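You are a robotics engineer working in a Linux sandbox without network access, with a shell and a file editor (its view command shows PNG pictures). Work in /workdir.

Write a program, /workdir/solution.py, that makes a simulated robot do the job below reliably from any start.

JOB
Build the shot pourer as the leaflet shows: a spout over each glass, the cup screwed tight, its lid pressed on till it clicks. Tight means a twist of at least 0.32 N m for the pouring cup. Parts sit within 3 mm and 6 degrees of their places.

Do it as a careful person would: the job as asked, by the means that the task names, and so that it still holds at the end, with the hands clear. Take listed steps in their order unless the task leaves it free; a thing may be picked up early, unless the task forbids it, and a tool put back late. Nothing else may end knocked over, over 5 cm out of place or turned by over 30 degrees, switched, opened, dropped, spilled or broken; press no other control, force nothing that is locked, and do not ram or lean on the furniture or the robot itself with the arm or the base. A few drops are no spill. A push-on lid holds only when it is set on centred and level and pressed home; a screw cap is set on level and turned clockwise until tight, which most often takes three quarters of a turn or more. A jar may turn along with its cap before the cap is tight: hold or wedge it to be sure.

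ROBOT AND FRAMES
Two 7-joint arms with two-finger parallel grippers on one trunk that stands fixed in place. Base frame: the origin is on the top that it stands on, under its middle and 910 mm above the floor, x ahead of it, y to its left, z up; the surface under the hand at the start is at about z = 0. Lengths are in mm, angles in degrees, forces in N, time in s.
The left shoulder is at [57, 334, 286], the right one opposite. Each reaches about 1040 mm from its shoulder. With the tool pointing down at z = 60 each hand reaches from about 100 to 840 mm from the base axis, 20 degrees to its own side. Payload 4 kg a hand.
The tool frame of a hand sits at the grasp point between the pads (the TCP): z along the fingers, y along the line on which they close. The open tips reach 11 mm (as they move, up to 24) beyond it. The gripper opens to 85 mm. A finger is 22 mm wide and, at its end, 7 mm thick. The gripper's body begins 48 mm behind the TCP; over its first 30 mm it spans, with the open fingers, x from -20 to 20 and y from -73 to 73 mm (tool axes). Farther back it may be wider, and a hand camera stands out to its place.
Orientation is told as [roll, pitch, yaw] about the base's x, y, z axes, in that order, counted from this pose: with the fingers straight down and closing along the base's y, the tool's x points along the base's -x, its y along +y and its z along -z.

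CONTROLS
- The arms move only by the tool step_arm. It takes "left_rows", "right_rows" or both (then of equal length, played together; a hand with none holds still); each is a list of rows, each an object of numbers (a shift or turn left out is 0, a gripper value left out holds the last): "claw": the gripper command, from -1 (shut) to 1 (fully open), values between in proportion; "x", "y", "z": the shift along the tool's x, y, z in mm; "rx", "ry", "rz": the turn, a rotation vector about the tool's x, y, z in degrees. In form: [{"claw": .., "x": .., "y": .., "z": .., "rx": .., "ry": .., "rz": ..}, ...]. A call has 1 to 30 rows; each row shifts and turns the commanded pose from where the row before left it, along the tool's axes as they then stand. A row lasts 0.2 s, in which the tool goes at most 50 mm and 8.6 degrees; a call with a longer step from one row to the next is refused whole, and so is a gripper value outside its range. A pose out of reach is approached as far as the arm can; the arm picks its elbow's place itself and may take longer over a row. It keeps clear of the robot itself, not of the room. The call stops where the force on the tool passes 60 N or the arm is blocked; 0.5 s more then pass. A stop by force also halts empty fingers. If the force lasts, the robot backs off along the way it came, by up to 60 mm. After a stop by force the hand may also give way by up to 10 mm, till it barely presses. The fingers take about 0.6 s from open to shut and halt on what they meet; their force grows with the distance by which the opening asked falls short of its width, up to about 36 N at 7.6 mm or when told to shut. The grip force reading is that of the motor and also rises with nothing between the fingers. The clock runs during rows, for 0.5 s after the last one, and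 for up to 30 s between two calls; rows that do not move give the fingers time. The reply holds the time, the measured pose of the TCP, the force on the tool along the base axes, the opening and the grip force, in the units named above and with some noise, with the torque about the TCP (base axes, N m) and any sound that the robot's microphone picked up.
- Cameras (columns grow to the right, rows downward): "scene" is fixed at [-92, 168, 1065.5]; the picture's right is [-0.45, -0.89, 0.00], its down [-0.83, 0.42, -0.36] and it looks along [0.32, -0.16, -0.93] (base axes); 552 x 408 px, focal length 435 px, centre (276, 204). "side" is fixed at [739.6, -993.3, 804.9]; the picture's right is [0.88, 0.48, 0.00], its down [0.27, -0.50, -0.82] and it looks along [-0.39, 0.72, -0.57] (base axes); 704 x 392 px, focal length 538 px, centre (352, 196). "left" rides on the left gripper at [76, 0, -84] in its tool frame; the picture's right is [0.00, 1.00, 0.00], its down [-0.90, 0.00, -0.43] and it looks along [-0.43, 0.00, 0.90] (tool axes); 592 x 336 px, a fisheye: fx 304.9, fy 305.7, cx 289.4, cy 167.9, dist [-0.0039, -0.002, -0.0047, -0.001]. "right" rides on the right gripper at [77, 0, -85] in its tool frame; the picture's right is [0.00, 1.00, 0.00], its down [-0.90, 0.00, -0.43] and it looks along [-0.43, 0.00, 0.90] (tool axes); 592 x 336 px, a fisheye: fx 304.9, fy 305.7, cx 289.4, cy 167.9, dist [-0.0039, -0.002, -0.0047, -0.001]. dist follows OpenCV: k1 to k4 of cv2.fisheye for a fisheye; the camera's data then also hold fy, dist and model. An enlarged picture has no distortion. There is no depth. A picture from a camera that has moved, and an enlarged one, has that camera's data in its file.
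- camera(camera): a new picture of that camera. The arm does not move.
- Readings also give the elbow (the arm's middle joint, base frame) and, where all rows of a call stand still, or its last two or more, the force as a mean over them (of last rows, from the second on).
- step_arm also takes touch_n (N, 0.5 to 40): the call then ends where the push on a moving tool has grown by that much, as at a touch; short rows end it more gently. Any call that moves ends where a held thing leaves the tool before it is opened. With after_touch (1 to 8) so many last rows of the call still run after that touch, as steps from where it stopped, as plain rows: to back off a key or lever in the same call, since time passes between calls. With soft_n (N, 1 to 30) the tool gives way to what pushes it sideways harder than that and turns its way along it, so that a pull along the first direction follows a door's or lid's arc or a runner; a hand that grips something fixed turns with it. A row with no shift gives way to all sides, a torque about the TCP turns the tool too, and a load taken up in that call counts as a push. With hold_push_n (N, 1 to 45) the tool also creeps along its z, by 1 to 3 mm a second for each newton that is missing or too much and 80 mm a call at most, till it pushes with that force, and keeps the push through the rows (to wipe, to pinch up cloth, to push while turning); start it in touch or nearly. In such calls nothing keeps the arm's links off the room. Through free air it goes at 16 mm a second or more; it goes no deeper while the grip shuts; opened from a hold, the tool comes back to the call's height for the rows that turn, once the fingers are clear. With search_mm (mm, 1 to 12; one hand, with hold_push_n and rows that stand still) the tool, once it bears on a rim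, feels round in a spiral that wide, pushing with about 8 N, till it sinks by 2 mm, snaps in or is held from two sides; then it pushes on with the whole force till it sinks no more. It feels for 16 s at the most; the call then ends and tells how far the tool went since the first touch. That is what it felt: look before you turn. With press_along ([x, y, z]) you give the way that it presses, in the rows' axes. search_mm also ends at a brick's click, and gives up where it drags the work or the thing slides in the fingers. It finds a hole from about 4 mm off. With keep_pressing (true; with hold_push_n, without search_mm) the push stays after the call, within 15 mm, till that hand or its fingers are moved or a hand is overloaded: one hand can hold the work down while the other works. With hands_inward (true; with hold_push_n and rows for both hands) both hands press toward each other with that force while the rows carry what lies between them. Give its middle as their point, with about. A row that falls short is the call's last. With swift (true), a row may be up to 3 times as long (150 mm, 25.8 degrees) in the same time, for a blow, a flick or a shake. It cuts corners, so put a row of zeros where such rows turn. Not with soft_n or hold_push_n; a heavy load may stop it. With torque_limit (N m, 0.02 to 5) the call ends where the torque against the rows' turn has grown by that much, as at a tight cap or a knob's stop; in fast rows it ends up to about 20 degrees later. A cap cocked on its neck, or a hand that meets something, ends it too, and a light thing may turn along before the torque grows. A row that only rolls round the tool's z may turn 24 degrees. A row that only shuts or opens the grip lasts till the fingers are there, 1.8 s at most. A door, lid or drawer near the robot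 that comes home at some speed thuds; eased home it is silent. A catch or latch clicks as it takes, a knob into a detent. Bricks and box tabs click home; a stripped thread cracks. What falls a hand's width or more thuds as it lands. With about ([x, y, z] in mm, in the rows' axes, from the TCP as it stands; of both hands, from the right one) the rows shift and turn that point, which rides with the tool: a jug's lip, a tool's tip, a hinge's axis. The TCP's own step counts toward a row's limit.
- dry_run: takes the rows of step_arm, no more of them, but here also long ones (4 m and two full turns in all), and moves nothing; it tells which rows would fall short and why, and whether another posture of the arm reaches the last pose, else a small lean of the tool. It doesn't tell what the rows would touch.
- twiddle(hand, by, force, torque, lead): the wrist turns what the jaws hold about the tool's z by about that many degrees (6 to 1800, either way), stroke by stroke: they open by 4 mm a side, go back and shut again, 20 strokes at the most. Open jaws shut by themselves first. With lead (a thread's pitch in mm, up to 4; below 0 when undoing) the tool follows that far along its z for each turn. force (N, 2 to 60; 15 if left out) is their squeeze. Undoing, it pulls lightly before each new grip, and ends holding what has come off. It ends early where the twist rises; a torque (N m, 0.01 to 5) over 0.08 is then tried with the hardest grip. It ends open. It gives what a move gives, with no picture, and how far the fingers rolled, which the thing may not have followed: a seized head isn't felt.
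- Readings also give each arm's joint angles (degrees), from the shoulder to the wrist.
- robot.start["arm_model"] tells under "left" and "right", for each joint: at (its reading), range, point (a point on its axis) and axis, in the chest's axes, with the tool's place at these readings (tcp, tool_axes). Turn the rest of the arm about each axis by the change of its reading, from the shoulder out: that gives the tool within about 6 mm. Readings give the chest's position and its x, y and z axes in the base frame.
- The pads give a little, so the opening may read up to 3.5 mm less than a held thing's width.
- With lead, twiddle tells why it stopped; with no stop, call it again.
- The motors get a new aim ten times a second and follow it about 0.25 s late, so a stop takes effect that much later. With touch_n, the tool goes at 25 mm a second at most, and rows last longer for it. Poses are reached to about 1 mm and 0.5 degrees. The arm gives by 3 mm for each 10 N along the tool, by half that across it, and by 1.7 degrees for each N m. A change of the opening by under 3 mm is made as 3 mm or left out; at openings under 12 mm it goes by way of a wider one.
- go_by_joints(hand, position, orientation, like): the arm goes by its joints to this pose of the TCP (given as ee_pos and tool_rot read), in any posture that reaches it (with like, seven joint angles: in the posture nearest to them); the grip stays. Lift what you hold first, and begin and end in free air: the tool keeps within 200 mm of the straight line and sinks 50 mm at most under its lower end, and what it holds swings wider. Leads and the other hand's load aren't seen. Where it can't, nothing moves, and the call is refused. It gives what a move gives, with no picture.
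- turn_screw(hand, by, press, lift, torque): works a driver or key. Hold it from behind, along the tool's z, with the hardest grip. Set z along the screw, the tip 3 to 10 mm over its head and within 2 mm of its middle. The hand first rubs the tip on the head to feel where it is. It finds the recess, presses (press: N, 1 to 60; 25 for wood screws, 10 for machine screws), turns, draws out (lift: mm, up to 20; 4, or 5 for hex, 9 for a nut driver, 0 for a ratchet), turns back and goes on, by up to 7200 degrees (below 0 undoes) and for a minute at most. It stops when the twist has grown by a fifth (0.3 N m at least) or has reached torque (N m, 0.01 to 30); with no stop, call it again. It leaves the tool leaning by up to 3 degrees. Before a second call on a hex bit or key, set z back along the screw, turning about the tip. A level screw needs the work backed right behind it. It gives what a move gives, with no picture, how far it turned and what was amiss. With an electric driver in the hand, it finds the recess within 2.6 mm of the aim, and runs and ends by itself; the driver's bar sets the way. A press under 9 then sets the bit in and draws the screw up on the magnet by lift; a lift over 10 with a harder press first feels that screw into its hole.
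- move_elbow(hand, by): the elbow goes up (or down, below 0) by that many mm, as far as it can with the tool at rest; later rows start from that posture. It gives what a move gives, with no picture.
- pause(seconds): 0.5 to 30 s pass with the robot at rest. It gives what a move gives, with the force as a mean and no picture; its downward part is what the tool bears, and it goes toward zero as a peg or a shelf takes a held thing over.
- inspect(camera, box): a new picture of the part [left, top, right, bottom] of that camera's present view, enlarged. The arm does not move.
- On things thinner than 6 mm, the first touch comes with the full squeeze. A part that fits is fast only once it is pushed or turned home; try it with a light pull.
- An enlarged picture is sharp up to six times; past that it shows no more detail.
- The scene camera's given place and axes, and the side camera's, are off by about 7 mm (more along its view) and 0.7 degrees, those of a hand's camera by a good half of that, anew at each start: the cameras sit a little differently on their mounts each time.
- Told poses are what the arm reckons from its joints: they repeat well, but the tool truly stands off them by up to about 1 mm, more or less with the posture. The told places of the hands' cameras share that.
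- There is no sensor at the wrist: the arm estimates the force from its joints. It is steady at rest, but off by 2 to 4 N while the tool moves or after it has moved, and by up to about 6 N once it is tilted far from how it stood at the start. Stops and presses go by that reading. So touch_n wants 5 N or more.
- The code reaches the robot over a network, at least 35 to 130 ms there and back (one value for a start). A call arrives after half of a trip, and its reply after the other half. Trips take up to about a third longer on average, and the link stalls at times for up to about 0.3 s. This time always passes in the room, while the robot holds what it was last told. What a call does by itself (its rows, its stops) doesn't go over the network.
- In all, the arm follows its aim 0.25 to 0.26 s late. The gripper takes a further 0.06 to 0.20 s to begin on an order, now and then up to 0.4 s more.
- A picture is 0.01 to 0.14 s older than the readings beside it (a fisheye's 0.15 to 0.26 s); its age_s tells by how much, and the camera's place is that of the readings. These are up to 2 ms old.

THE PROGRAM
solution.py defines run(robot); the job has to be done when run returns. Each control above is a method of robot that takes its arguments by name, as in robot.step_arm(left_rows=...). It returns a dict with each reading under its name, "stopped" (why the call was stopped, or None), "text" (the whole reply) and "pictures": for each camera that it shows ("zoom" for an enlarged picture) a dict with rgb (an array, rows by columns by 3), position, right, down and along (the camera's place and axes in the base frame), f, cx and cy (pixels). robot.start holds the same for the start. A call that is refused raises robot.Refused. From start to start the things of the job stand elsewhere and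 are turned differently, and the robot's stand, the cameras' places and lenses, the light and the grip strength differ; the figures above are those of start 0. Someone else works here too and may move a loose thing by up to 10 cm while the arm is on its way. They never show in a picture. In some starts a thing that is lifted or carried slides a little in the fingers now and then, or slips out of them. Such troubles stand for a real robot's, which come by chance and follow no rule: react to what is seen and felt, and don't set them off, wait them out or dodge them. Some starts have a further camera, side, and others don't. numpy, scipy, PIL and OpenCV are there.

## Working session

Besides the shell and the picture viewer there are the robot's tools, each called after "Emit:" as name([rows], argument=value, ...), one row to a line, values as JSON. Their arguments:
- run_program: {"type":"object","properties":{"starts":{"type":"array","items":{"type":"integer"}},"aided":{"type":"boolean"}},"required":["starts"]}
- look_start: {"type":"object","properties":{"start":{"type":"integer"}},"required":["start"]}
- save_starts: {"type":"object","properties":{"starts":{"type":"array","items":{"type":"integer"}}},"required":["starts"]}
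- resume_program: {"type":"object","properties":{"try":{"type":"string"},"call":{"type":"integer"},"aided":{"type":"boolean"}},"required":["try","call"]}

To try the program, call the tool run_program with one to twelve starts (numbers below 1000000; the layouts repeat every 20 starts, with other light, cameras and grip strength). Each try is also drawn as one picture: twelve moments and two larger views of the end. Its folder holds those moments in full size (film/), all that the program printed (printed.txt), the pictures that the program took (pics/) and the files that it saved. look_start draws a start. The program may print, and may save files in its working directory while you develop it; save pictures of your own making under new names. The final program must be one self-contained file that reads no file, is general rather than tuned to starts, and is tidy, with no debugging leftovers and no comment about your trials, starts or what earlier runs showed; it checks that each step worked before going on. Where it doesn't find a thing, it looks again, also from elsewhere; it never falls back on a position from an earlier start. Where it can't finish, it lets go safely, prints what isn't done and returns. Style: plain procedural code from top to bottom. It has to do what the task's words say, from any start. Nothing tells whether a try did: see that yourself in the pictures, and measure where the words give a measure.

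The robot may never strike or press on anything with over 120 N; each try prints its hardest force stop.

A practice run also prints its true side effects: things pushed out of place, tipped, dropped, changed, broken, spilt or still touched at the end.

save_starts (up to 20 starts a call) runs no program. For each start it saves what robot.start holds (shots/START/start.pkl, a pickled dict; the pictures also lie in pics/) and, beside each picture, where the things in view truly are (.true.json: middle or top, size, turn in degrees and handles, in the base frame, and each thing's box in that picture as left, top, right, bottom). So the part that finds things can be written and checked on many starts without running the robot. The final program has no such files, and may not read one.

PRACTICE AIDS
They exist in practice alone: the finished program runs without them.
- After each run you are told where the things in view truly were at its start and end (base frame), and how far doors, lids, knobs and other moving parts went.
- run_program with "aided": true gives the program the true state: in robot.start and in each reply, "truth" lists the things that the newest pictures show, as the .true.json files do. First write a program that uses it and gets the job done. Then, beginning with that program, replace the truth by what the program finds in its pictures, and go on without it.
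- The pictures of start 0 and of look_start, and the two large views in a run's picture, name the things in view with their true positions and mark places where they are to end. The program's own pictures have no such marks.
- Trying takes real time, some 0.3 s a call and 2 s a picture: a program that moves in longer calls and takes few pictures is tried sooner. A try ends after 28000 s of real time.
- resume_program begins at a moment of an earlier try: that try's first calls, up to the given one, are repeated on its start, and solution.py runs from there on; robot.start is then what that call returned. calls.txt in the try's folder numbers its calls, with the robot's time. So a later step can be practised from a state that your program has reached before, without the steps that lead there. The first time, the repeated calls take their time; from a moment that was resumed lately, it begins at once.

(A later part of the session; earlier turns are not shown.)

```bash
cd /workdir && cat src/30_fit.py src/35_find.py
```

```text
# ---------------------------------------------------------------- fitting shapes to pictures

def told_frame(picture):
    frame = shift(*picture["position"])
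    axes = np.column_stack([picture[key] for key in ("right", "down", "along")])
    frame[:3, :3] = Rotation.from_matrix(axes).as_matrix()
    return frame


def prepare(picture, frame, fingers):
    """A view: a picture's slopes and tints, with its camera's true frame and the fingers that stand in it."""
    rgb = picture["rgb"].astype(np.float32)
    smooth = cv2.GaussianBlur(np.sqrt(rgb + 4), (0, 0), 1.0)
    stressed = 2.5 * smooth - 1.5 * smooth.mean(axis=2, keepdims=True)
    dx, dy = (cv2.Sobel(stressed, cv2.CV_32F, *order, scale=1 / 8) for order in ((1, 0), (0, 1)))
    red, green, blue = np.log(cv2.GaussianBlur(rgb, (0, 0), 1.0) + 22).transpose(2, 0, 1)
    hue = red - green - 0.7 * (green - blue) + 0.035
    tints = np.clip(np.dstack([0 * hue, np.minimum(-hue, green - blue - 0.14), hue]) / 0.18, -0.2, 1.5)
    return {"frame": frame, "f": picture["f"], "centre": np.array([picture["cx"], picture["cy"]]) - 0.5,
            "size": np.array(hue.shape[::-1]), "fingers": fingers, "dx": dx, "dy": dy, "tints": tints,
            "grain": max(0.02, float(np.percentile(length(dx[::4, ::4]), 35)))}


def project(view, points):
    seen = carry(inverse(view["frame"]), points)
    return view["f"] * seen[..., :2] / np.maximum(seen[..., 2:], 1) + view["centre"]


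def sample(image, pixels):
    pixels = pixels.astype(np.float32)
    return cv2.remap(image, pixels[..., 0], pixels[..., 1], cv2.INTER_LINEAR, borderMode=cv2.BORDER_REPLICATE)


def hidden(eye, points, faces):
    """Which points have one of these four-cornered faces between them and the eye."""
    corners = (faces - eye).astype(np.float32)
    normals = np.cross(corners[:, 2] - corners[:, 0], corners[:, 3] - corners[:, 1])
    depths = np.sum(normals * corners[:, 0], axis=1)
    corners, normals, depths = corners[depths < 0], normals[depths < 0], depths[depths < 0]
    rays = (points - eye).astype(np.float32)
    covered = (rays - 1.2 * unit(rays)) @ normals.T < depths
    for k in range(4):
        covered &= rays @ np.cross(corners[:, k], corners[:, (k + 1) % 4]).T <= 0
    return covered.any(axis=1)


def visible_edges(view, shape, pose, screens=()):
    """The edge samples of a shape that a view shows; screens are faces that stand in the way.

    Each has a point, a direction, the way out across it, a weight and, on the shape's outline, a tint."""
    eye = carry(inverse(pose), view["frame"][:3, 3])
    edges = shape["edges"]
    facing = np.array([np.sum(edges[:, k:k + 3] * (eye - edges[:, :3]), axis=1) > 0 for k in (6, 9)])
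    pixels = project(view, carry(pose, edges[:, :3]))
    inside = np.all((pixels > 5) & (pixels < view["size"] - 6), axis=1)
    edges = edges[inside & facing.any(axis=0) & ((edges[:, 12] > 0) | ~facing.all(axis=0))]
    edges = edges[::len(edges) // 500 + 1]
    faces = np.concatenate([shape["faces"], *(carry(inverse(pose), s) for s in (view["fingers"], *screens))])
    edges = edges[~hidden(eye, edges[:, :3], faces)]
    across = np.cross(edges[:, 3:6], unit(edges[:, :3] - eye))
    out = unit(across) * np.sign(np.sum(across * (edges[:, 6:9] + edges[:, 9:12]), axis=1, keepdims=True) + 1e-9)
    tints = edges[:, 13] * ~hidden(eye, 3 * (edges[:, :3] + 1.5 * out) - 2 * eye, shape["faces"])
    return np.column_stack([edges[:, :6], out, length(across) * np.where(tints > 0, 1, 0.7), tints])


def find_edges(view, edges, pose, reach):
    """For each sample: its pixel, its normal, the offset to the best edge nearby, that edge's strength."""
    points = carry(pose, edges[:, :3])
    pixels = project(view, points)
    along, out = (project(view, points + 0.1 * edges[:, k:k + 3] @ pose[:3, :3].T) - pixels for k in (3, 6))
    along = unit(along)
    normals = unit(out - along * np.sum(out * along, axis=1, keepdims=True))
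    steps = np.arange(-np.ceil(2 * reach) - 2, np.ceil(2 * reach) + 3)
    spots = pixels[:, None] + steps[:, None] * normals[:, None]
    dx, dy, tints = (sum(sample(view[key], spots + k * along[:, None]) for k in (-2, 0, 2)) / 3
                     for key in ("dx", "dy", "tints"))
    across = length(dx * normals[:, None, :1] + dy * normals[:, None, 1:])
    lengthwise = length(dx * along[:, None, :1] + dy * along[:, None, 1:])
    before, middle, after = across[:, :-2], across[:, 1:-1], across[:, 2:]
    strength = np.maximum(middle - 1.5 * lengthwise[:, 1:-1], 0) / view["grain"]
    strength = strength ** 2 / (strength ** 2 + 9) * ((middle >= before) & (middle > after))
    rows = np.arange(len(edges))
    tint = tints[rows, :, edges[:, 10].astype(int)]
    strength *= np.where(edges[:, 10:] > 0, np.clip(0.5 + (tint[:, :-2] - tint[:, 2:]) / 0.15, 0.1, 1), 1)
    offsets = steps[1:-1] + np.clip((after - before) / (2 * (2 * middle - before - after) + 1e-9), -0.5, 0.5)
    best = np.argmax(strength * middle ** 0.3 * np.exp(-0.5 * (offsets / reach) ** 2), axis=1)
    return pixels, normals, offsets[rows, best], strength[rows, best]


def fit(shape, pose, views, spread, reach=3.0, screens=(), pivot=None):
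    """Moves a shape till its edges lie on those of the views; gives its pose and the share that matches.

    spread tells how far the pose may be off along and about the axes of pivot (its own, if there is none);
    reach is the first search width in mm."""
    pivot = pose if pivot is None else pivot
    spread, offset, total = np.array(spread, float), inverse(pivot) @ pose, np.zeros(6)
    trials = [inverse(offset) @ nudge(0.01 * axis) @ offset for axis in np.eye(6)]
    for number, width in enumerate(np.geomspace(reach, 0.35, 12)):
        if number % 4 == 0:
            shown = [(view, visible_edges(view, shape, pose, screens)) for view in views]
            shown = [(view, edges) for view, edges in shown if len(edges) > 8]
        if not shown:
            return pose, 0.0
        table = []
        for view, edges in shown:
            size = length(carry(pose, edges[:, :3].mean(axis=0)) - view["frame"][:3, 3]) / view["f"]
            pixels, normals, offsets, strengths = find_edges(view, edges, pose, max(1.2, width / size))
            moved = np.array([project(view, carry(pose @ trial, edges[:, :3])) - pixels for trial in trials])
            table.append([offsets * size, strengths, edges[:, 9], np.full(len(edges), size),
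                          *np.sum(moved * normals, axis=2) * size / 0.01])
        offsets, strengths, weights, sizes, *slopes = np.hstack(table)
        slopes, step, blur = np.array(slopes), np.zeros(6), np.hypot(width, 0.7 * sizes)
        for soft in (1.0, 0.7, 0.5, 0.5):
            trust = 2 * weights * strengths / (1 + ((offsets - step @ slopes) / (soft * blur)) ** 2) ** 2 / (0.5 + blur) ** 2
            step = np.linalg.solve(slopes * trust @ slopes.T + np.diag(spread ** -2),
                                   slopes @ (trust * offsets) - total / spread ** 2)
        total += step
        pose = pivot @ nudge(total) @ offset
    return pose, float(np.average(strengths * np.exp(-0.5 * ((offsets - step @ slopes) / blur) ** 2), weights=weights))


# ---------------------------------------------------------------- finding the parts

GRID, CORNER, CELLS = 2.5, np.array([-80, -340]), (440, 680)
GROUND = np.dstack((np.mgrid[:CELLS[0], :CELLS[1]] + CORNER[:, None, None]) * GRID)
TINTS = {"base": GOLD, "hub": GOLD, "cup": GOLD, "glass": GOLD, "column": COPPER, "spout": COPPER, "lid": COPPER}
TINTED = {kind: shape["skin"][shape["skin"][:, 6] == TINTS[kind]] for kind, shape in SHAPES.items()}
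SYMMETRY = {"base": 60, "column": 60, "hub": 60, "spout": 360, "glass": 0, "cup": 0, "lid": 0}
TIPPED = {"column": [turn(y=90)], "glass": [turn(y=84)], "cup": [turn(y=106)], "lid": [turn(y=129)],
          "spout": [turn(x=90), turn(x=-90), turn(x=180)], "hub": [turn(y=18)]}
COUNTS = {"column": 1, "hub": 1, "glass": 6, "spout": 6, "cup": 1, "lid": 1}
MATCH = 0.42


def points_of(part):
    return carry(part["pose"], SHAPES[part["kind"]]["skin"][:, :3])


def faces_of(parts):
    return [carry(part["pose"], SHAPES[part["kind"]]["faces"]) for part in parts]


def middle(part):
    points = carry(part["pose"], SHAPES[part["kind"]]["skin"][::9, :3])
    return (points.min(axis=0) + points.max(axis=0)) / 2


def stood(kind, attitude):
    """The pose in which a part, turned so, rests with its middle over the origin."""
    part = {"kind": kind, "pose": attitude}
    return shift(*-middle(part)[:2], -points_of(part)[:, 2].min()) @ attitude


def ways_to_rest(kind):
    upright = [turn(z=yaw) for yaw in range(0, SYMMETRY[kind] or 1, 5 if kind == "base" else 15)]
    yaws = range(0, 360, 45 if kind in ("hub", "cup", "lid") else 15)
    tipped = [turn(z=yaw) @ attitude for attitude in TIPPED.get(kind, ()) for yaw in yaws]
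    return [stood(kind, attitude) for attitude in upright + tipped]


RESTS = {kind: ways_to_rest(kind) for kind in SHAPES}


def cast(view, points, level):
    """The cells of the ground grid in front of which a view sees these points."""
    eye = view["frame"][:3, 3]
    rays = points - eye
    return np.round((eye[:2] + rays[:, :2] * (level - eye[2]) / np.minimum(rays[:, 2:], -1)) / GRID).astype(int) - CORNER


def floor_at(desk, points):
    """The height of the board, or of the counter beside it, under these points."""
    on_board = np.all(abs(carry(inverse(desk), points)[..., :2]) < np.divide(BOARD[:2], 2), axis=-1)
    return desk[2, 3] - BOARD[2] * ~on_board


def likelihood(pose):
    """Parts lie on their side less often than they stand, and seldom upside down."""
    return np.interp(lean(pose), (20, 95, 105), (1, 0.97, 0.8))


def grounded(part, view, desk):
    """A part, slid along its line of sight till it rests on the board or the counter."""
    points, ray = points_of(part), part["pose"][:3, 3] - view["frame"][:3, 3]
    height = np.percentile(points[:, 2] - floor_at(desk, points), 2)
    return dict(part, pose=shift(*-height * ray / ray[2]) @ part["pose"])


def hints(view, kinds, desk, explained=()):
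    """Rough poses of parts of one tint, from those patches of it in a view that no known points explain."""
    level = desk[2, 3] + 15
    pixels = project(view, np.dstack([GROUND, np.full(CELLS, level)]))
    tinted = sample(cv2.GaussianBlur(view["tints"][..., TINTS[kinds[0]]], (0, 0), 0.8), pixels).clip(max=1)
    marked = (tinted > 0.12) & (tinted > cv2.blur(tinted, (7, 7)) + 0.08)
    marked &= (abs(GROUND[..., 1] - desk[1, 3]) < BOARD[1] / 2 + 110) & (abs(GROUND[..., 0] - 350) < 370)
    known = np.zeros(CELLS, np.uint8)
    for points in explained:
        known[tuple(np.clip(cast(view, points, level), 0, np.subtract(CELLS, 1)).T)] = 1
    free = np.all((pixels > 0) & (pixels < view["size"] - 1), axis=2) & (cv2.dilate(known, np.ones((4, 4))) == 0)
    tinted *= free
    tiles, counts = np.unique(np.argwhere(marked & free) // 24, axis=0, return_counts=True)
    found = []
    for tile in tiles[counts > 8]:
        for kind in kinds:
            answers = []
            for rest in RESTS[kind]:
                pose = shift(*(tile * 24 + 12 + CORNER) * GRID, desk[2, 3]) @ rest
                cells = cast(view, carry(pose, TINTED[kind][:, :3]), level)
                low, high = cells.min(axis=0) - 2, cells.max(axis=0) + 3
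                if min(low) < 20 or max(high + 20 - CELLS) > 0:
                    continue
                inside = np.zeros(high - low, np.float32)
                inside[tuple((cells - low).T)] = 0.2
                inside[tuple((cells - low)[TINTED[kind][:, 3:6] @ pose[2, :3] > 0.5].T)] = 1
                around = (cv2.dilate(inside, np.ones((5, 5))) > 0).astype(np.float32) - (inside > 0)
                answer = cv2.matchTemplate(tinted[low[0] - 20:high[0] + 20, low[1] - 20:high[1] + 20],
                                           inside / inside.sum() - around / around.sum(), cv2.TM_CCORR)
                best = np.array(np.unravel_index(answer.argmax(), answer.shape)) - 20
                if abs(best).max() < 20 and answer.max() > (0.12 if kind in ("glass", "base") else 0.2):
                    answers.append({"kind": kind, "pose": shift(*best * GRID, 0) @ pose,
                                    "score": answer.max() * inside.sum() ** 0.25 * likelihood(pose)})
            found += [grounded(hint, view, desk) for hint in sorted(answers, key=lambda hint: -hint["score"])[:5]]
    return found


def share_shown(view, part, screens=()):
    """The share of a part that lies within a view, with nothing in front of it."""
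    points = points_of(part)[::23]
    pixels = project(view, points)
    inside = np.all((pixels > 0) & (pixels < view["size"]), axis=1)
    return np.mean(inside & ~hidden(view["frame"][:3, 3], points, np.concatenate([view["fingers"], *screens])))


def tint_match(view, part):
    """How well a part's tinted skin covers a patch of its tint in a view, and is covered by it: 0 to 1."""
    skin = TINTED[part["kind"]]
    points = carry(part["pose"], skin[:, :3])
    pixels = project(view, points).round().astype(int)
    inside = np.all((pixels >= 0) & (pixels < view["size"]), axis=1)
    lit = inside & (skin[:, 3:6] @ part["pose"][2, :3] > 0.5)
    if not lit.any():
        return 0.0
    blank = np.ones(view["size"][::-1], np.uint8)
    blank[pixels[inside, 1], pixels[inside, 0]] = 0
    away = cv2.distanceTransform(blank, cv2.DIST_L2, 3) * length(points[0] - view["frame"][:3, 3]) / view["f"]
    tints = view["tints"][..., TINTS[part["kind"]]]
    own = tints[pixels[lit, 1], pixels[lit, 0]]
    ground, tint = np.median(tints[(away > 3) & (away < 12)]), np.percentile(own, 75)
    limit = ground + max(0.35 * (tint - ground), 0.1)
    return np.mean(own > limit) * np.sum((tints > limit) & (away < 2)) / (1 + np.sum((tints > limit) & (away < 12)))


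def variants(part):
    """Poses that look much like the part's own from above."""
    pose = part["pose"]
    if part["kind"] == "spout":
        about = [turn(x=angle) for angle in (90, 180, 270)] + [turn(y=angle) for angle in (-10, 10)]
        return [pose @ shift(24, 0, 11) @ spin @ shift(-24, 0, -11) for spin in about]
    if part["kind"] in ("hub", "column"):
        return [pose @ turn(z=angle) for angle in (-20, -10, 10, 20, 30)]
    return []


def measured(part, views, others, count):
    """A loose part, fitted anew to so many of the views that show it best."""
    screens = faces_of([other for other in others if length(middle(other) - middle(part)) < 150])
    shares = [share_shown(view, part, screens) for view in views]
    ranks = np.argsort([length(view["frame"][:3, 3] - middle(part)) / (share + 0.01) for view, share in zip(views, shares)])
    views = [views[k] for k in ranks[:count] if shares[k] > 0.6]
    shape, near = SHAPES[part["kind"]], 3 if count > 1 else 1.5
    pose, score = fit(shape, part["pose"], views, (near, near, near, 2 * near, 2 * near, 6), 4.0, screens)
    for first in (part["pose"], pose):
        if lean(first) < 7:
            level = shift(*first[:3, 3]) @ turn(z=heading(first[:3, 0]))
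            level, level_score = fit(shape, level, views, (3, 3, near / 2, 0.01, 0.01, 6), 4.0, screens)
            if level_score > score - (0.04 if lean(pose) > 0.5 else 0):
                pose, score = level, level_score
    part = {"kind": part["kind"], "pose": pose}
    tint = max((tint_match(view, part) for view in views), default=0)
    return dict(part, score=np.sqrt(score * tint) * likelihood(pose),dbg=(round(score,2),round(float(tint),2)))


def best_of(rivals, views, others, count):
    """The best fit among these rough parts and, while that gets better, among its variants."""
    best = {"score": -1}
    for _ in range(4):
        better = max((measured(rival, views, others, count) for rival in rivals), key=lambda part: part["score"], default=best)
        if better["score"] < best["score"] + 0.01:
            break
        best = better
        rivals = [best] + [dict(best, pose=pose) for pose in variants(best)]
    return best


def alike(one, other):
    return length(middle(one) - middle(other)) < 5 and gap(one["pose"], other["pose"])[1] < 10


def overlap(one, other):
    """Whether two parts, seen from above, claim the same ground."""
    cells = [set(map(tuple, (points_of(part)[:, :2] // 4).tolist())) for part in (one, other)]
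    return len(cells[0] & cells[1]) > 0.2 * min(map(len, cells))


def recognise(views, desk, known, count):
    """The parts that these views show besides the known ones, the large kinds first."""
    found = []
    for kinds in (("hub", "cup"), ("lid", "column", "spout"), ("glass",)):
        explained = [carry(desk, LEAFLET["skin"][:, :3])] + [
            carry(part["pose"], TINTED[part["kind"]][:, :3]) if part["kind"] in ("base", "glass") else points_of(part)
            for part in known + found]
        rough = sorted((hint for view in views for hint in hints(view, kinds, desk, explained)),
                       key=lambda hint: -hint["score"])
        while rough:
            near = [length(middle(hint) - middle(rough[0])) < 25 for hint in rough]
            rivals = []
            for hint in (hint for hint, close in zip(rough, near) if close):
                sure = [part for part in known + found if part["kind"] == hint["kind"] and part["score"] > 0.6]
                same = [rival for rival in rivals if rival["kind"] == hint["kind"]]
                if len(sure) < COUNTS[hint["kind"]] and len(same) < 4 and not any(alike(hint, rival) for rival in same):
                    rivals.append(hint)
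            rough = [hint for hint, close in zip(rough, near) if not close]
            best = best_of(rivals, views, known + found, count)
            if best["score"] > MATCH and all(best["score"] > part["score"] for part in found if overlap(best, part)):
                found = [part for part in found if not overlap(best, part)] + [best]
    return found
```

```bash
cd /workdir && cat src/40_motion.py src/50_look.py
```

```text
# ---------------------------------------------------------------- moving the arms

DOWN = np.diag([-1.0, 1.0, -1.0, 1.0])
SIDE = {"left": 1, "right": -1}
UPPER_ARM, FOREARM, WRIST = 421.0, 314.0, 310.0
CLUTTER_HEIGHT = 250


def note(cell, reply):
    if "clock" in reply:
        cell["reading"] = reply
    return reply


def tool(cell, hand):
    """The measured pose of a hand."""
    reading = cell["reading"]
    pose = shift(*reading[hand + "_ee_pos"])
    pose[:3, :3] = Rotation.from_euler("xyz", reading[hand + "_tool_rot"], degrees=True).as_matrix()
    return pose @ DOWN


def hand_at(point, yaw, pitch=0.0):
    return shift(*point) @ turn(z=yaw) @ turn(y=pitch) @ DOWN


def raised(pose, by):
    return shift(z=by) @ pose


def at_height(pose, height):
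    return raised(pose, height - pose[2, 3])


def arm_terms(cell, hand, pose):
    """A pose as the arm sees it: the wrist's radius and bearing, the height, the tool's tilt and its roll."""
    upright = pose @ DOWN
    axis = np.cross((0, 0, 1), upright[:3, 2])
    tilt = unit(axis) * lean(upright)
    wrist = carry(pose, (0, 0, -WRIST)) - cell["shoulder"][hand]
    roll = heading((turn(*-tilt) @ upright)[:3, 0]) - heading(wrist)
    return np.array([length(wrist[:2]), heading(wrist), pose[2, 3], *tilt[:2], (SIDE[hand] * roll + 15) % 360 - 15])


def arc(cell, hand, start, goal):
    """Poses from start to goal, round the shoulder and never through the end of the wrist's travel."""
    first, last = arm_terms(cell, hand, start), arm_terms(cell, hand, goal)
    if gap(start, cell["aim"][hand])[1] < 1:
        rolled = 165 - cell["reading"][hand + "_joint angles"][6]
        first[5] = rolled + wrap(first[5] - rolled)
    if abs(wrap(last[5] - first[5])) < 12:
        last[5] = first[5] + wrap(last[5] - first[5])
    for count in range(1, 200):
        poses = []
        for radius, bearing, height, tilt_x, tilt_y, roll in np.linspace(first, last, count + 1):
            pose = turn(tilt_x, tilt_y) @ turn(z=bearing + SIDE[hand] * roll) @ DOWN
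            wrist = cell["shoulder"][hand] + carry(turn(z=bearing), (radius, 0, 0))
            poses.append(shift(*(wrist + WRIST * pose[:3, 2])[:2], height) @ pose)
        if all(np.less(gap(one, other), (45, 8.4)).all() for one, other in zip(poses, poses[1:])):
            return poses[1:]


def line(start, goal, step=40.0):
    """Poses along the straight line from start to goal."""
    millimetres, degrees = gap(start, goal)
    count = int(max(millimetres / step, degrees / 8)) + 1
    way, spin = goal[:3, 3] - start[:3, 3], turn_of(inverse(start) @ goal)
    return [shift(*way * k / count) @ start @ turn(*spin * k / count) for k in range(1, count + 1)]


def rows_for(start, poses):
    rows = []
    for one, other in zip([start] + poses, poses):
        step = inverse(one) @ other
        rows.append(dict(zip(("x", "y", "z", "rx", "ry", "rz"), map(float, [*step[:3, 3], *turn_of(step)]))))
    return rows


def follow(cell, hand, poses, rest=0, **options):
    """Moves a hand through these poses and stands still for some rows; tells whether it got to the last pose."""
    rows = rows_for(cell["aim"][hand], poses + poses[-1:] * rest)
    for first in range(0, len(rows), 30):
        reply = note(cell, cell["robot"].step_arm(**{hand + "_rows": rows[first:first + 30]}, **options))
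        if reply["stopped"]:
            break
    reached = tool(cell, hand)
    arrived = not reply["stopped"] and np.less(gap(reached, poses[-1]), (5, 2.5)).all()
    lag = inverse(poses[-1]) @ reached
    cell["aim"][hand] = poses[-1] @ nudge(0.5 * np.r_[lag[:3, 3], turn_of(lag)]) if arrived else reached
    return arrived


def set_fingers(cell, hand, opening):
    """Opens or shuts the fingers; gives the opening that they come to."""
    rows = [{"claw": float(np.clip(opening / 42.5 - 1, -1, 1))}]
    return note(cell, cell["robot"].step_arm(**{hand + "_rows": rows}))[hand + "_opening"]


def in_reach(cell, hand, poses):
    """Whether the arm can go through these poses from where it is."""
    picked = [poses[k] for k in np.unique(np.linspace(0, len(poses) - 1, 30).round().astype(int))]
    try:
        reply = cell["robot"].dry_run(**{hand + "_rows": rows_for(cell["aim"][hand], picked)})
    except cell["robot"].Refused:
        return False
    trace('dry',hand,poses[-1][:3,3].round(),reply["text"][:200].split("(row")[-1]) if "fall short" in reply["text"] else 0
    return "fall short" not in reply["text"]


def stretch(cell, hand, pose):
    """How far the elbow or the wrist is past its easy range at a pose, in units that reach 1 near its end."""
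    wrist = carry(pose, (0, 0, -WRIST)) - cell["shoulder"][hand]
    span = length(wrist)
    spread = (UPPER_ARM ** 2 + span ** 2 - FOREARM ** 2) / (2 * UPPER_ARM * span)
    slope = np.arcsin(wrist[2] / span) + np.arccos(min(spread, 1))
    elbow = UPPER_ARM * np.r_[np.cos(slope) * unit(wrist[:2]), np.sin(slope)]
    bend = np.degrees(np.arccos(unit(wrist - elbow) @ pose[:3, 2] * 0.999))
    return max(0, (300 - span) / 45, (span - 640) / 75, (190 - length(wrist[:2])) / 30, (bend - 90) / 15)


def strain(cell, hand, pose):
    """How awkward a pose is for an arm; endless where it can't take it."""
    stretched, tilt, roll = stretch(cell, hand, pose), lean(pose @ DOWN), arm_terms(cell, hand, pose)[5]
    if stretched > 1 or tilt > 70 or not 15 < roll < 320:
        return np.inf
    return tilt + 30 * stretched + 0.5 * max(0, 50 - roll, roll - 285) + 0.1 * max(0, -SIDE[hand] * pose[1, 3])


# ---------------------------------------------------------------- keeping clear of things

def cells_of(points):
    return tuple(np.clip(np.round(points[:, :2] / GRID).astype(int) - CORNER, 0, np.subtract(CELLS, 1)).T)


def height_maps(cell, without=None):
    """Over the ground grid: the heights that nothing may go under, and those that it should stay over."""
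    things = np.zeros(CELLS, np.float32)
    clouds = [points_of(part) for part in cell["built"] + cell["loose"] if part is not without]
    for points in clouds + [carry(cell["desk"], LEAFLET["skin"][:, :3])]:
        np.maximum.at(things, cells_of(points), points[:, 2])
    things[abs(GROUND[..., 1] - cell["desk"][1, 3]) > BOARD[1] / 2 + 95] = CLUTTER_HEIGHT
    things[length(GROUND) < 53] = 55
    things[(GROUND[..., 0] < 71) & (abs(GROUND[..., 1]) < 26)] = 95
    things[(GROUND[..., 0] < 20) & (abs(GROUND[..., 1]) < 22)] = 1000
    for shoulder in cell["shoulder"].values():
        things[length(GROUND - shoulder[:2]) < 50] = shoulder[2] + 60
    floor = floor_at(cell["desk"], np.dstack([GROUND, np.zeros(CELLS)])).astype(np.float32)
    tight = cv2.dilate(np.maximum(things, floor), np.ones((3, 3))) + 1
    roomy = cv2.dilate(things, cv2.getStructuringElement(cv2.MORPH_ELLIPSE, (13, 13)))
    return tight, np.maximum(tight, (roomy + 15) * (roomy > 0))


def box_points(x, y, z, spacing):
    """Points all over a box with these ranges, and over its mirror image across the tool's x."""
    ranges = [np.linspace(*span, int((span[1] - span[0]) / spacing) + 2) for span in (x, y, z)]
    grid = np.stack(np.meshgrid(*ranges, indexing="ij"), axis=-1)
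    shell = np.ones(grid.shape[:3], bool)
    shell[1:-1, 1:-1, 1:-1] = False
    return np.vstack([grid[shell], grid[shell] * (1, -1, 1)])


@functools.lru_cache(None)
def hand_points(*openings):
    """Points all over the gripper, its cameras and the wrist, with the fingers at each of these openings."""
    boxes = [((-20, 20), (0, 74), (-110, -50), 10), ((-46, 46), (0, 46), (-330, -78), 16),
             ((45, 102), (0, 22), (-115, -76), 10), ((-66, -38), (0, 28), (-125, -83), 10),
             ((0, 88), (0, 53), (-168, -136), 14)]
    for opening in openings:
        side, end = opening / 2, tip(opening)
        boxes += [((-11, 11), (side + 4, side + 7), (end - 19, end), 4), ((-13, 13), (side + 4, side + 15), (end - 44, end - 19), 5),
                  ((-20, 20), (side, side + 32), (-52, end - 42), 8)]
    return np.vstack([box_points(*box) for box in boxes])


def crowding(maps, pose, points):
    """How near these points of a tool at this pose come to things; endless where they would touch."""
    points = carry(pose, points)
    cells = cells_of(points)
    if np.any(points[:, 2] < maps[0][cells]):
        return np.inf
    return 4 * np.sqrt(np.sum(points[:, 2] < maps[1][cells]))


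def routes(cell, hand, goal, maps):
    """Ways to a pose, the best first: straight up, across as low as is safe, and straight down."""
    start, held = cell["aim"][hand], cell["held"]
    points = hand_points(round(cell["reading"][hand + "_opening"]))
    if held and held["hand"] == hand:
        points = np.vstack([points, points_of(held)[::3]])
    ways = []
    for height in np.arange(min(start[2, 3], goal[2, 3]), 560, 25):
        up, over = (at_height(pose, max(height, pose[2, 3])) for pose in (start, goal))
        across = arc(cell, hand, up, over)
        between = [pose for one, other in zip([up] + across, across) for pose in line(one, other, 12)]
        cost = max(crowding(maps, raised(pose, -12), points) for pose in between)
        if cost < np.inf:
            awkward = max(stretch(cell, hand, pose) for pose in [up] + across)
            ways.append((cost + 0.2 * height + 200 * max(0, awkward - 1), line(start, up) + across + line(over, goal)))
        if cost == 0:
            break
    return [way for _, way in sorted(ways, key=lambda way: way[0])]


def go(cell, hand, way, rest=2, **options):
    """Follows a way to its end. After a push the arm's aim is a little off, which a second move makes good."""
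    arrived = follow(cell, hand, way, rest, **options)
    if not arrived and not cell["reading"]["stopped"] and gap(cell["aim"][hand], way[-1])[0] < 25:
        trace('  again',(cell['aim'][hand]-way[-1])[:3,3].round(1))
        arrived = follow(cell, hand, line(cell["aim"][hand], way[-1], 10), rest, **options)
    if not arrived:
        raise RuntimeError(f"the {hand} hand did not get where it was sent ({cell['reading'].get('stopped')})")


def move_to(cell, hand, *goals):
    """Takes a hand to the first of these poses that it can reach; gives that pose's number."""
    maps = height_maps(cell)
    for number, goal in enumerate(goals):
        for way in routes(cell, hand, goal, maps)[:3] if strain(cell, hand, goal) < np.inf else ():
            if in_reach(cell, hand, way):
                go(cell, hand, way)
                return number
    raise RuntimeError(f"the {hand} hand has no way to its work")


def parking(hand):
    return hand_at((340, SIDE[hand] * 480, 400), SIDE[hand] * 90)


def park(cell, hand):
    if gap(cell["aim"][hand], parking(hand))[0] > 70:
        move_to(cell, hand, parking(hand), shift(50, 0, -40) @ parking(hand))


def travel(cell, hand, *goals):
    """Like move_to, with the other hand sent out of the way first."""
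    park(cell, "left" if hand == "right" else "right")
    return move_to(cell, hand, *goals)
# ---------------------------------------------------------------- looking

def picture_of(cell, hand, box):
    """A view of a part of a hand camera's picture, with the tool's pose at that moment."""
    reply = cell["robot"].inspect(camera=hand, box=[int(edge) for edge in box])
    picture = reply["pictures"]["zoom"]
    told = told_frame(picture)
    pose = told @ inverse(cell["mount"][hand])
    view = prepare(picture, told @ cell["error"][hand], carry(pose, finger_faces(cell["reading"][hand + "_opening"])))
    keep(cell, hand, picture, pose, reply)
    return dict(view, hand=hand, told=told, tool=pose)


def look(cell, hand, points):
    """A view of these points, as far as the middle of a hand camera's picture takes them in."""
    lens = cell["robot"].start["pictures"][hand]
    seen = carry(inverse(tool(cell, hand) @ cell["mount"][hand]), points)
    angles = np.arctan2(length(seen[:, :2]), seen[:, 2])
    pixels = (lens["cx"], lens["cy"]) + lens["f"] * angles[:, None] * unit(seen[:, :2])
    low, high = np.array([lens["cx"] - 175, 0]), np.array([lens["cx"] + 175, lens["rgb"].shape[0]])
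    return picture_of(cell, hand, [*np.clip(pixels.min(axis=0) - 20, low, high - 80),
                                   *np.clip(pixels.max(axis=0) + 20, low + 80, high)])


def around(point, radius):
    return np.array([point + radius * side[:3, 0] for side in SIX])


def camera_over(cell, hand, point, distance, yaw, pitch):
    """The pose from which a hand's camera looks straight at a point."""
    pose = hand_at((0, 0, 0), yaw, pitch)
    return shift(*(point - carry(pose @ cell["mount"][hand], (0, 0, distance)))) @ pose


def nearest_turn(pose, like):
    """That one of a six-sided thing's equal poses which is most like the given one."""
    return min((pose @ side for side in SIX), key=lambda other: gap(other, like)[1])


def find_base(cell, views, screens=()):
    """The base's pose in these views, or None."""
    rough = sorted((hint for view in views for hint in hints(view, ["base"], cell["desk"])), key=lambda hint: -hint["score"])
    fits = [fit(SHAPES["base"], shift(*depth * views[0]["frame"][:3, 2]) @ hint["pose"], views, (8, 8, 8, 1, 1, 4), 4.0, screens)
            for hint in rough[:2] for depth in (-7, 0, 7)]
    pose, score = max(fits, key=lambda result: result[1], default=(None, 0))
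    return pose if score > 0.5 else None


def calibrate(cell):
    """Looks at the base from several sides with each hand: that gives its pose and how each camera truly sits."""
    sights = []
    for hand in SIDE:
        for roll, pitch, distance in ((75, 15, 430), (165, 0, 310), (255, 20, 300), (120, -10, 330)):
            places = [sights[0][1][:3, 3]] if sights else [np.array([340, y, 9]) for y in (0, 200, -200)]
            for place in places:
                yaw = heading(place - cell["shoulder"][hand]) + SIDE[hand] * roll
                travel(cell, hand, *(camera_over(cell, hand, place, distance, yaw, share * pitch) for share in (1, 0)))
                view = look(cell, hand, around(place, 135 if sights else 300))
                pose = find_base(cell, [view])
                if pose is not None:
                    sights.append((view, nearest_turn(pose, sights[0][1] if sights else pose)))
                    break
        if sum(view["hand"] == hand for view, _ in sights) < 2:
            raise RuntimeError("the marble base isn't to be seen")
    marks = np.array([ring[:3, 3] for ring in RINGS] + [(0, 0, 40)])

    def unpack(numbers):
        base = shift(*numbers[:2], BOARD[2] + numbers[2]) @ turn(z=numbers[3])
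        return base, {"left": nudge(numbers[4:10]), "right": nudge(numbers[10:])}

    def misses(numbers):
        base, errors = unpack(numbers)
        pixels = [project(dict(view, frame=view["told"] @ errors[view["hand"]]), carry(base, marks))
                  - project(view, carry(pose, marks)) for view, pose in sights]
        return np.r_[np.ravel(pixels), numbers[2] / 0.5, numbers[4:] / np.tile((4, 4, 7, 0.4, 0.4, 0.4), 2)]

    first = sights[0][1]
    result = least_squares(misses, np.r_[first[:2, 3], 0, heading(first[:3, 0]), np.zeros(12)], loss="soft_l1")
    base, cell["error"] = unpack(result.x)
    trace('cal',len(sights),result.x.round(2),np.std(result.fun).round(2))
    cell["built"] = [{"kind": "base", "pose": base, "score": 1}]


def move_built(cell, change):
    for part in cell["built"]:
        part["pose"] = change @ part["pose"]


def survey(cell):
    """Looks over the whole table with both hands, from other places each time, and lists the loose parts."""
    ahead, aside, height = ((320, 0, 490), (260, 40, 450), (400, -30, 450))[cell["surveys"] % 3]
    cell["surveys"] += 1
    views = []
    for hand in sorted(SIDE, key=lambda hand: gap(cell["aim"][hand], parking(hand))[0] < 70):
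        for y, pitch in ((100, 10), (330, 4)):
            pose = hand_at((0, 0, 0), SIDE[hand] * 90, pitch)
            eye = (ahead, cell["desk"][1, 3] / 2 + SIDE[hand] * (y + aside), height)
            pose = shift(*(eye - carry(pose, cell["mount"][hand][:3, 3]))) @ pose
            travel(cell, hand, pose, shift(50) @ pose)
            views += [picture_of(cell, hand, box) for box in ((100, 0, 330, 215), (250, 0, 480, 215))]
    base = cell["built"][0]["pose"]
    screens = faces_of(cell["built"][1:])
    if fit(SHAPES["base"], base, views, (1, 1, 0.3, 0.01, 0.01, 0.5), 2.0, screens)[1] < 0.45:
        found = find_base(cell, views, screens)
        if found is not None:
            found = shift(*found[:2, 3], base[2, 3]) @ turn(z=heading(found[:3, 0]))
            move_built(cell, nearest_turn(found, base) @ inverse(base))
    if cell["surveys"] == 1:
        starts = [shift(base[0, 3] + 100 + x, base[1, 3] + y, base[2, 3]) for x in (-40, 0, 40) for y in (-50, 0, 50)]
        fits = [fit(DESK, start, views, (40, 40, 0.01, 0.01, 0.01, 3), 25.0) for start in starts]
        cell["desk"] = max(fits, key=lambda result: result[1])[0]
    cell["loose"] = recognise(views, cell["desk"], cell["built"], 1)
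    trace('survey',cell["desk"][:2,3].round(),[(p['kind'][:2],int(p['score']*100),*middle(p)[:2].astype(int).tolist(),int(lean(p['pose']))) for p in cell["loose"]])


def look_over(cell, view):
    """Brings the loose parts that a view shows up to date; where one is gone, seeks it in the view."""
    kept, gone = [], False
    for part in cell["loose"]:
        others = [other for other in cell["built"] + cell["loose"] if other is not part]
        if share_shown(view, part, faces_of(others)) > 0.9:
            part = best_of([part], [view], others, 1)
        if part["score"] > MATCH:
            kept.append(part)
        else:
            gone = True
            trace('gone',part['kind'],middle(part).round(),part.get('dbg'))
    cell["loose"] = kept + (recognise([view], cell["desk"], cell["built"] + kept, 1) if gone else [])
```

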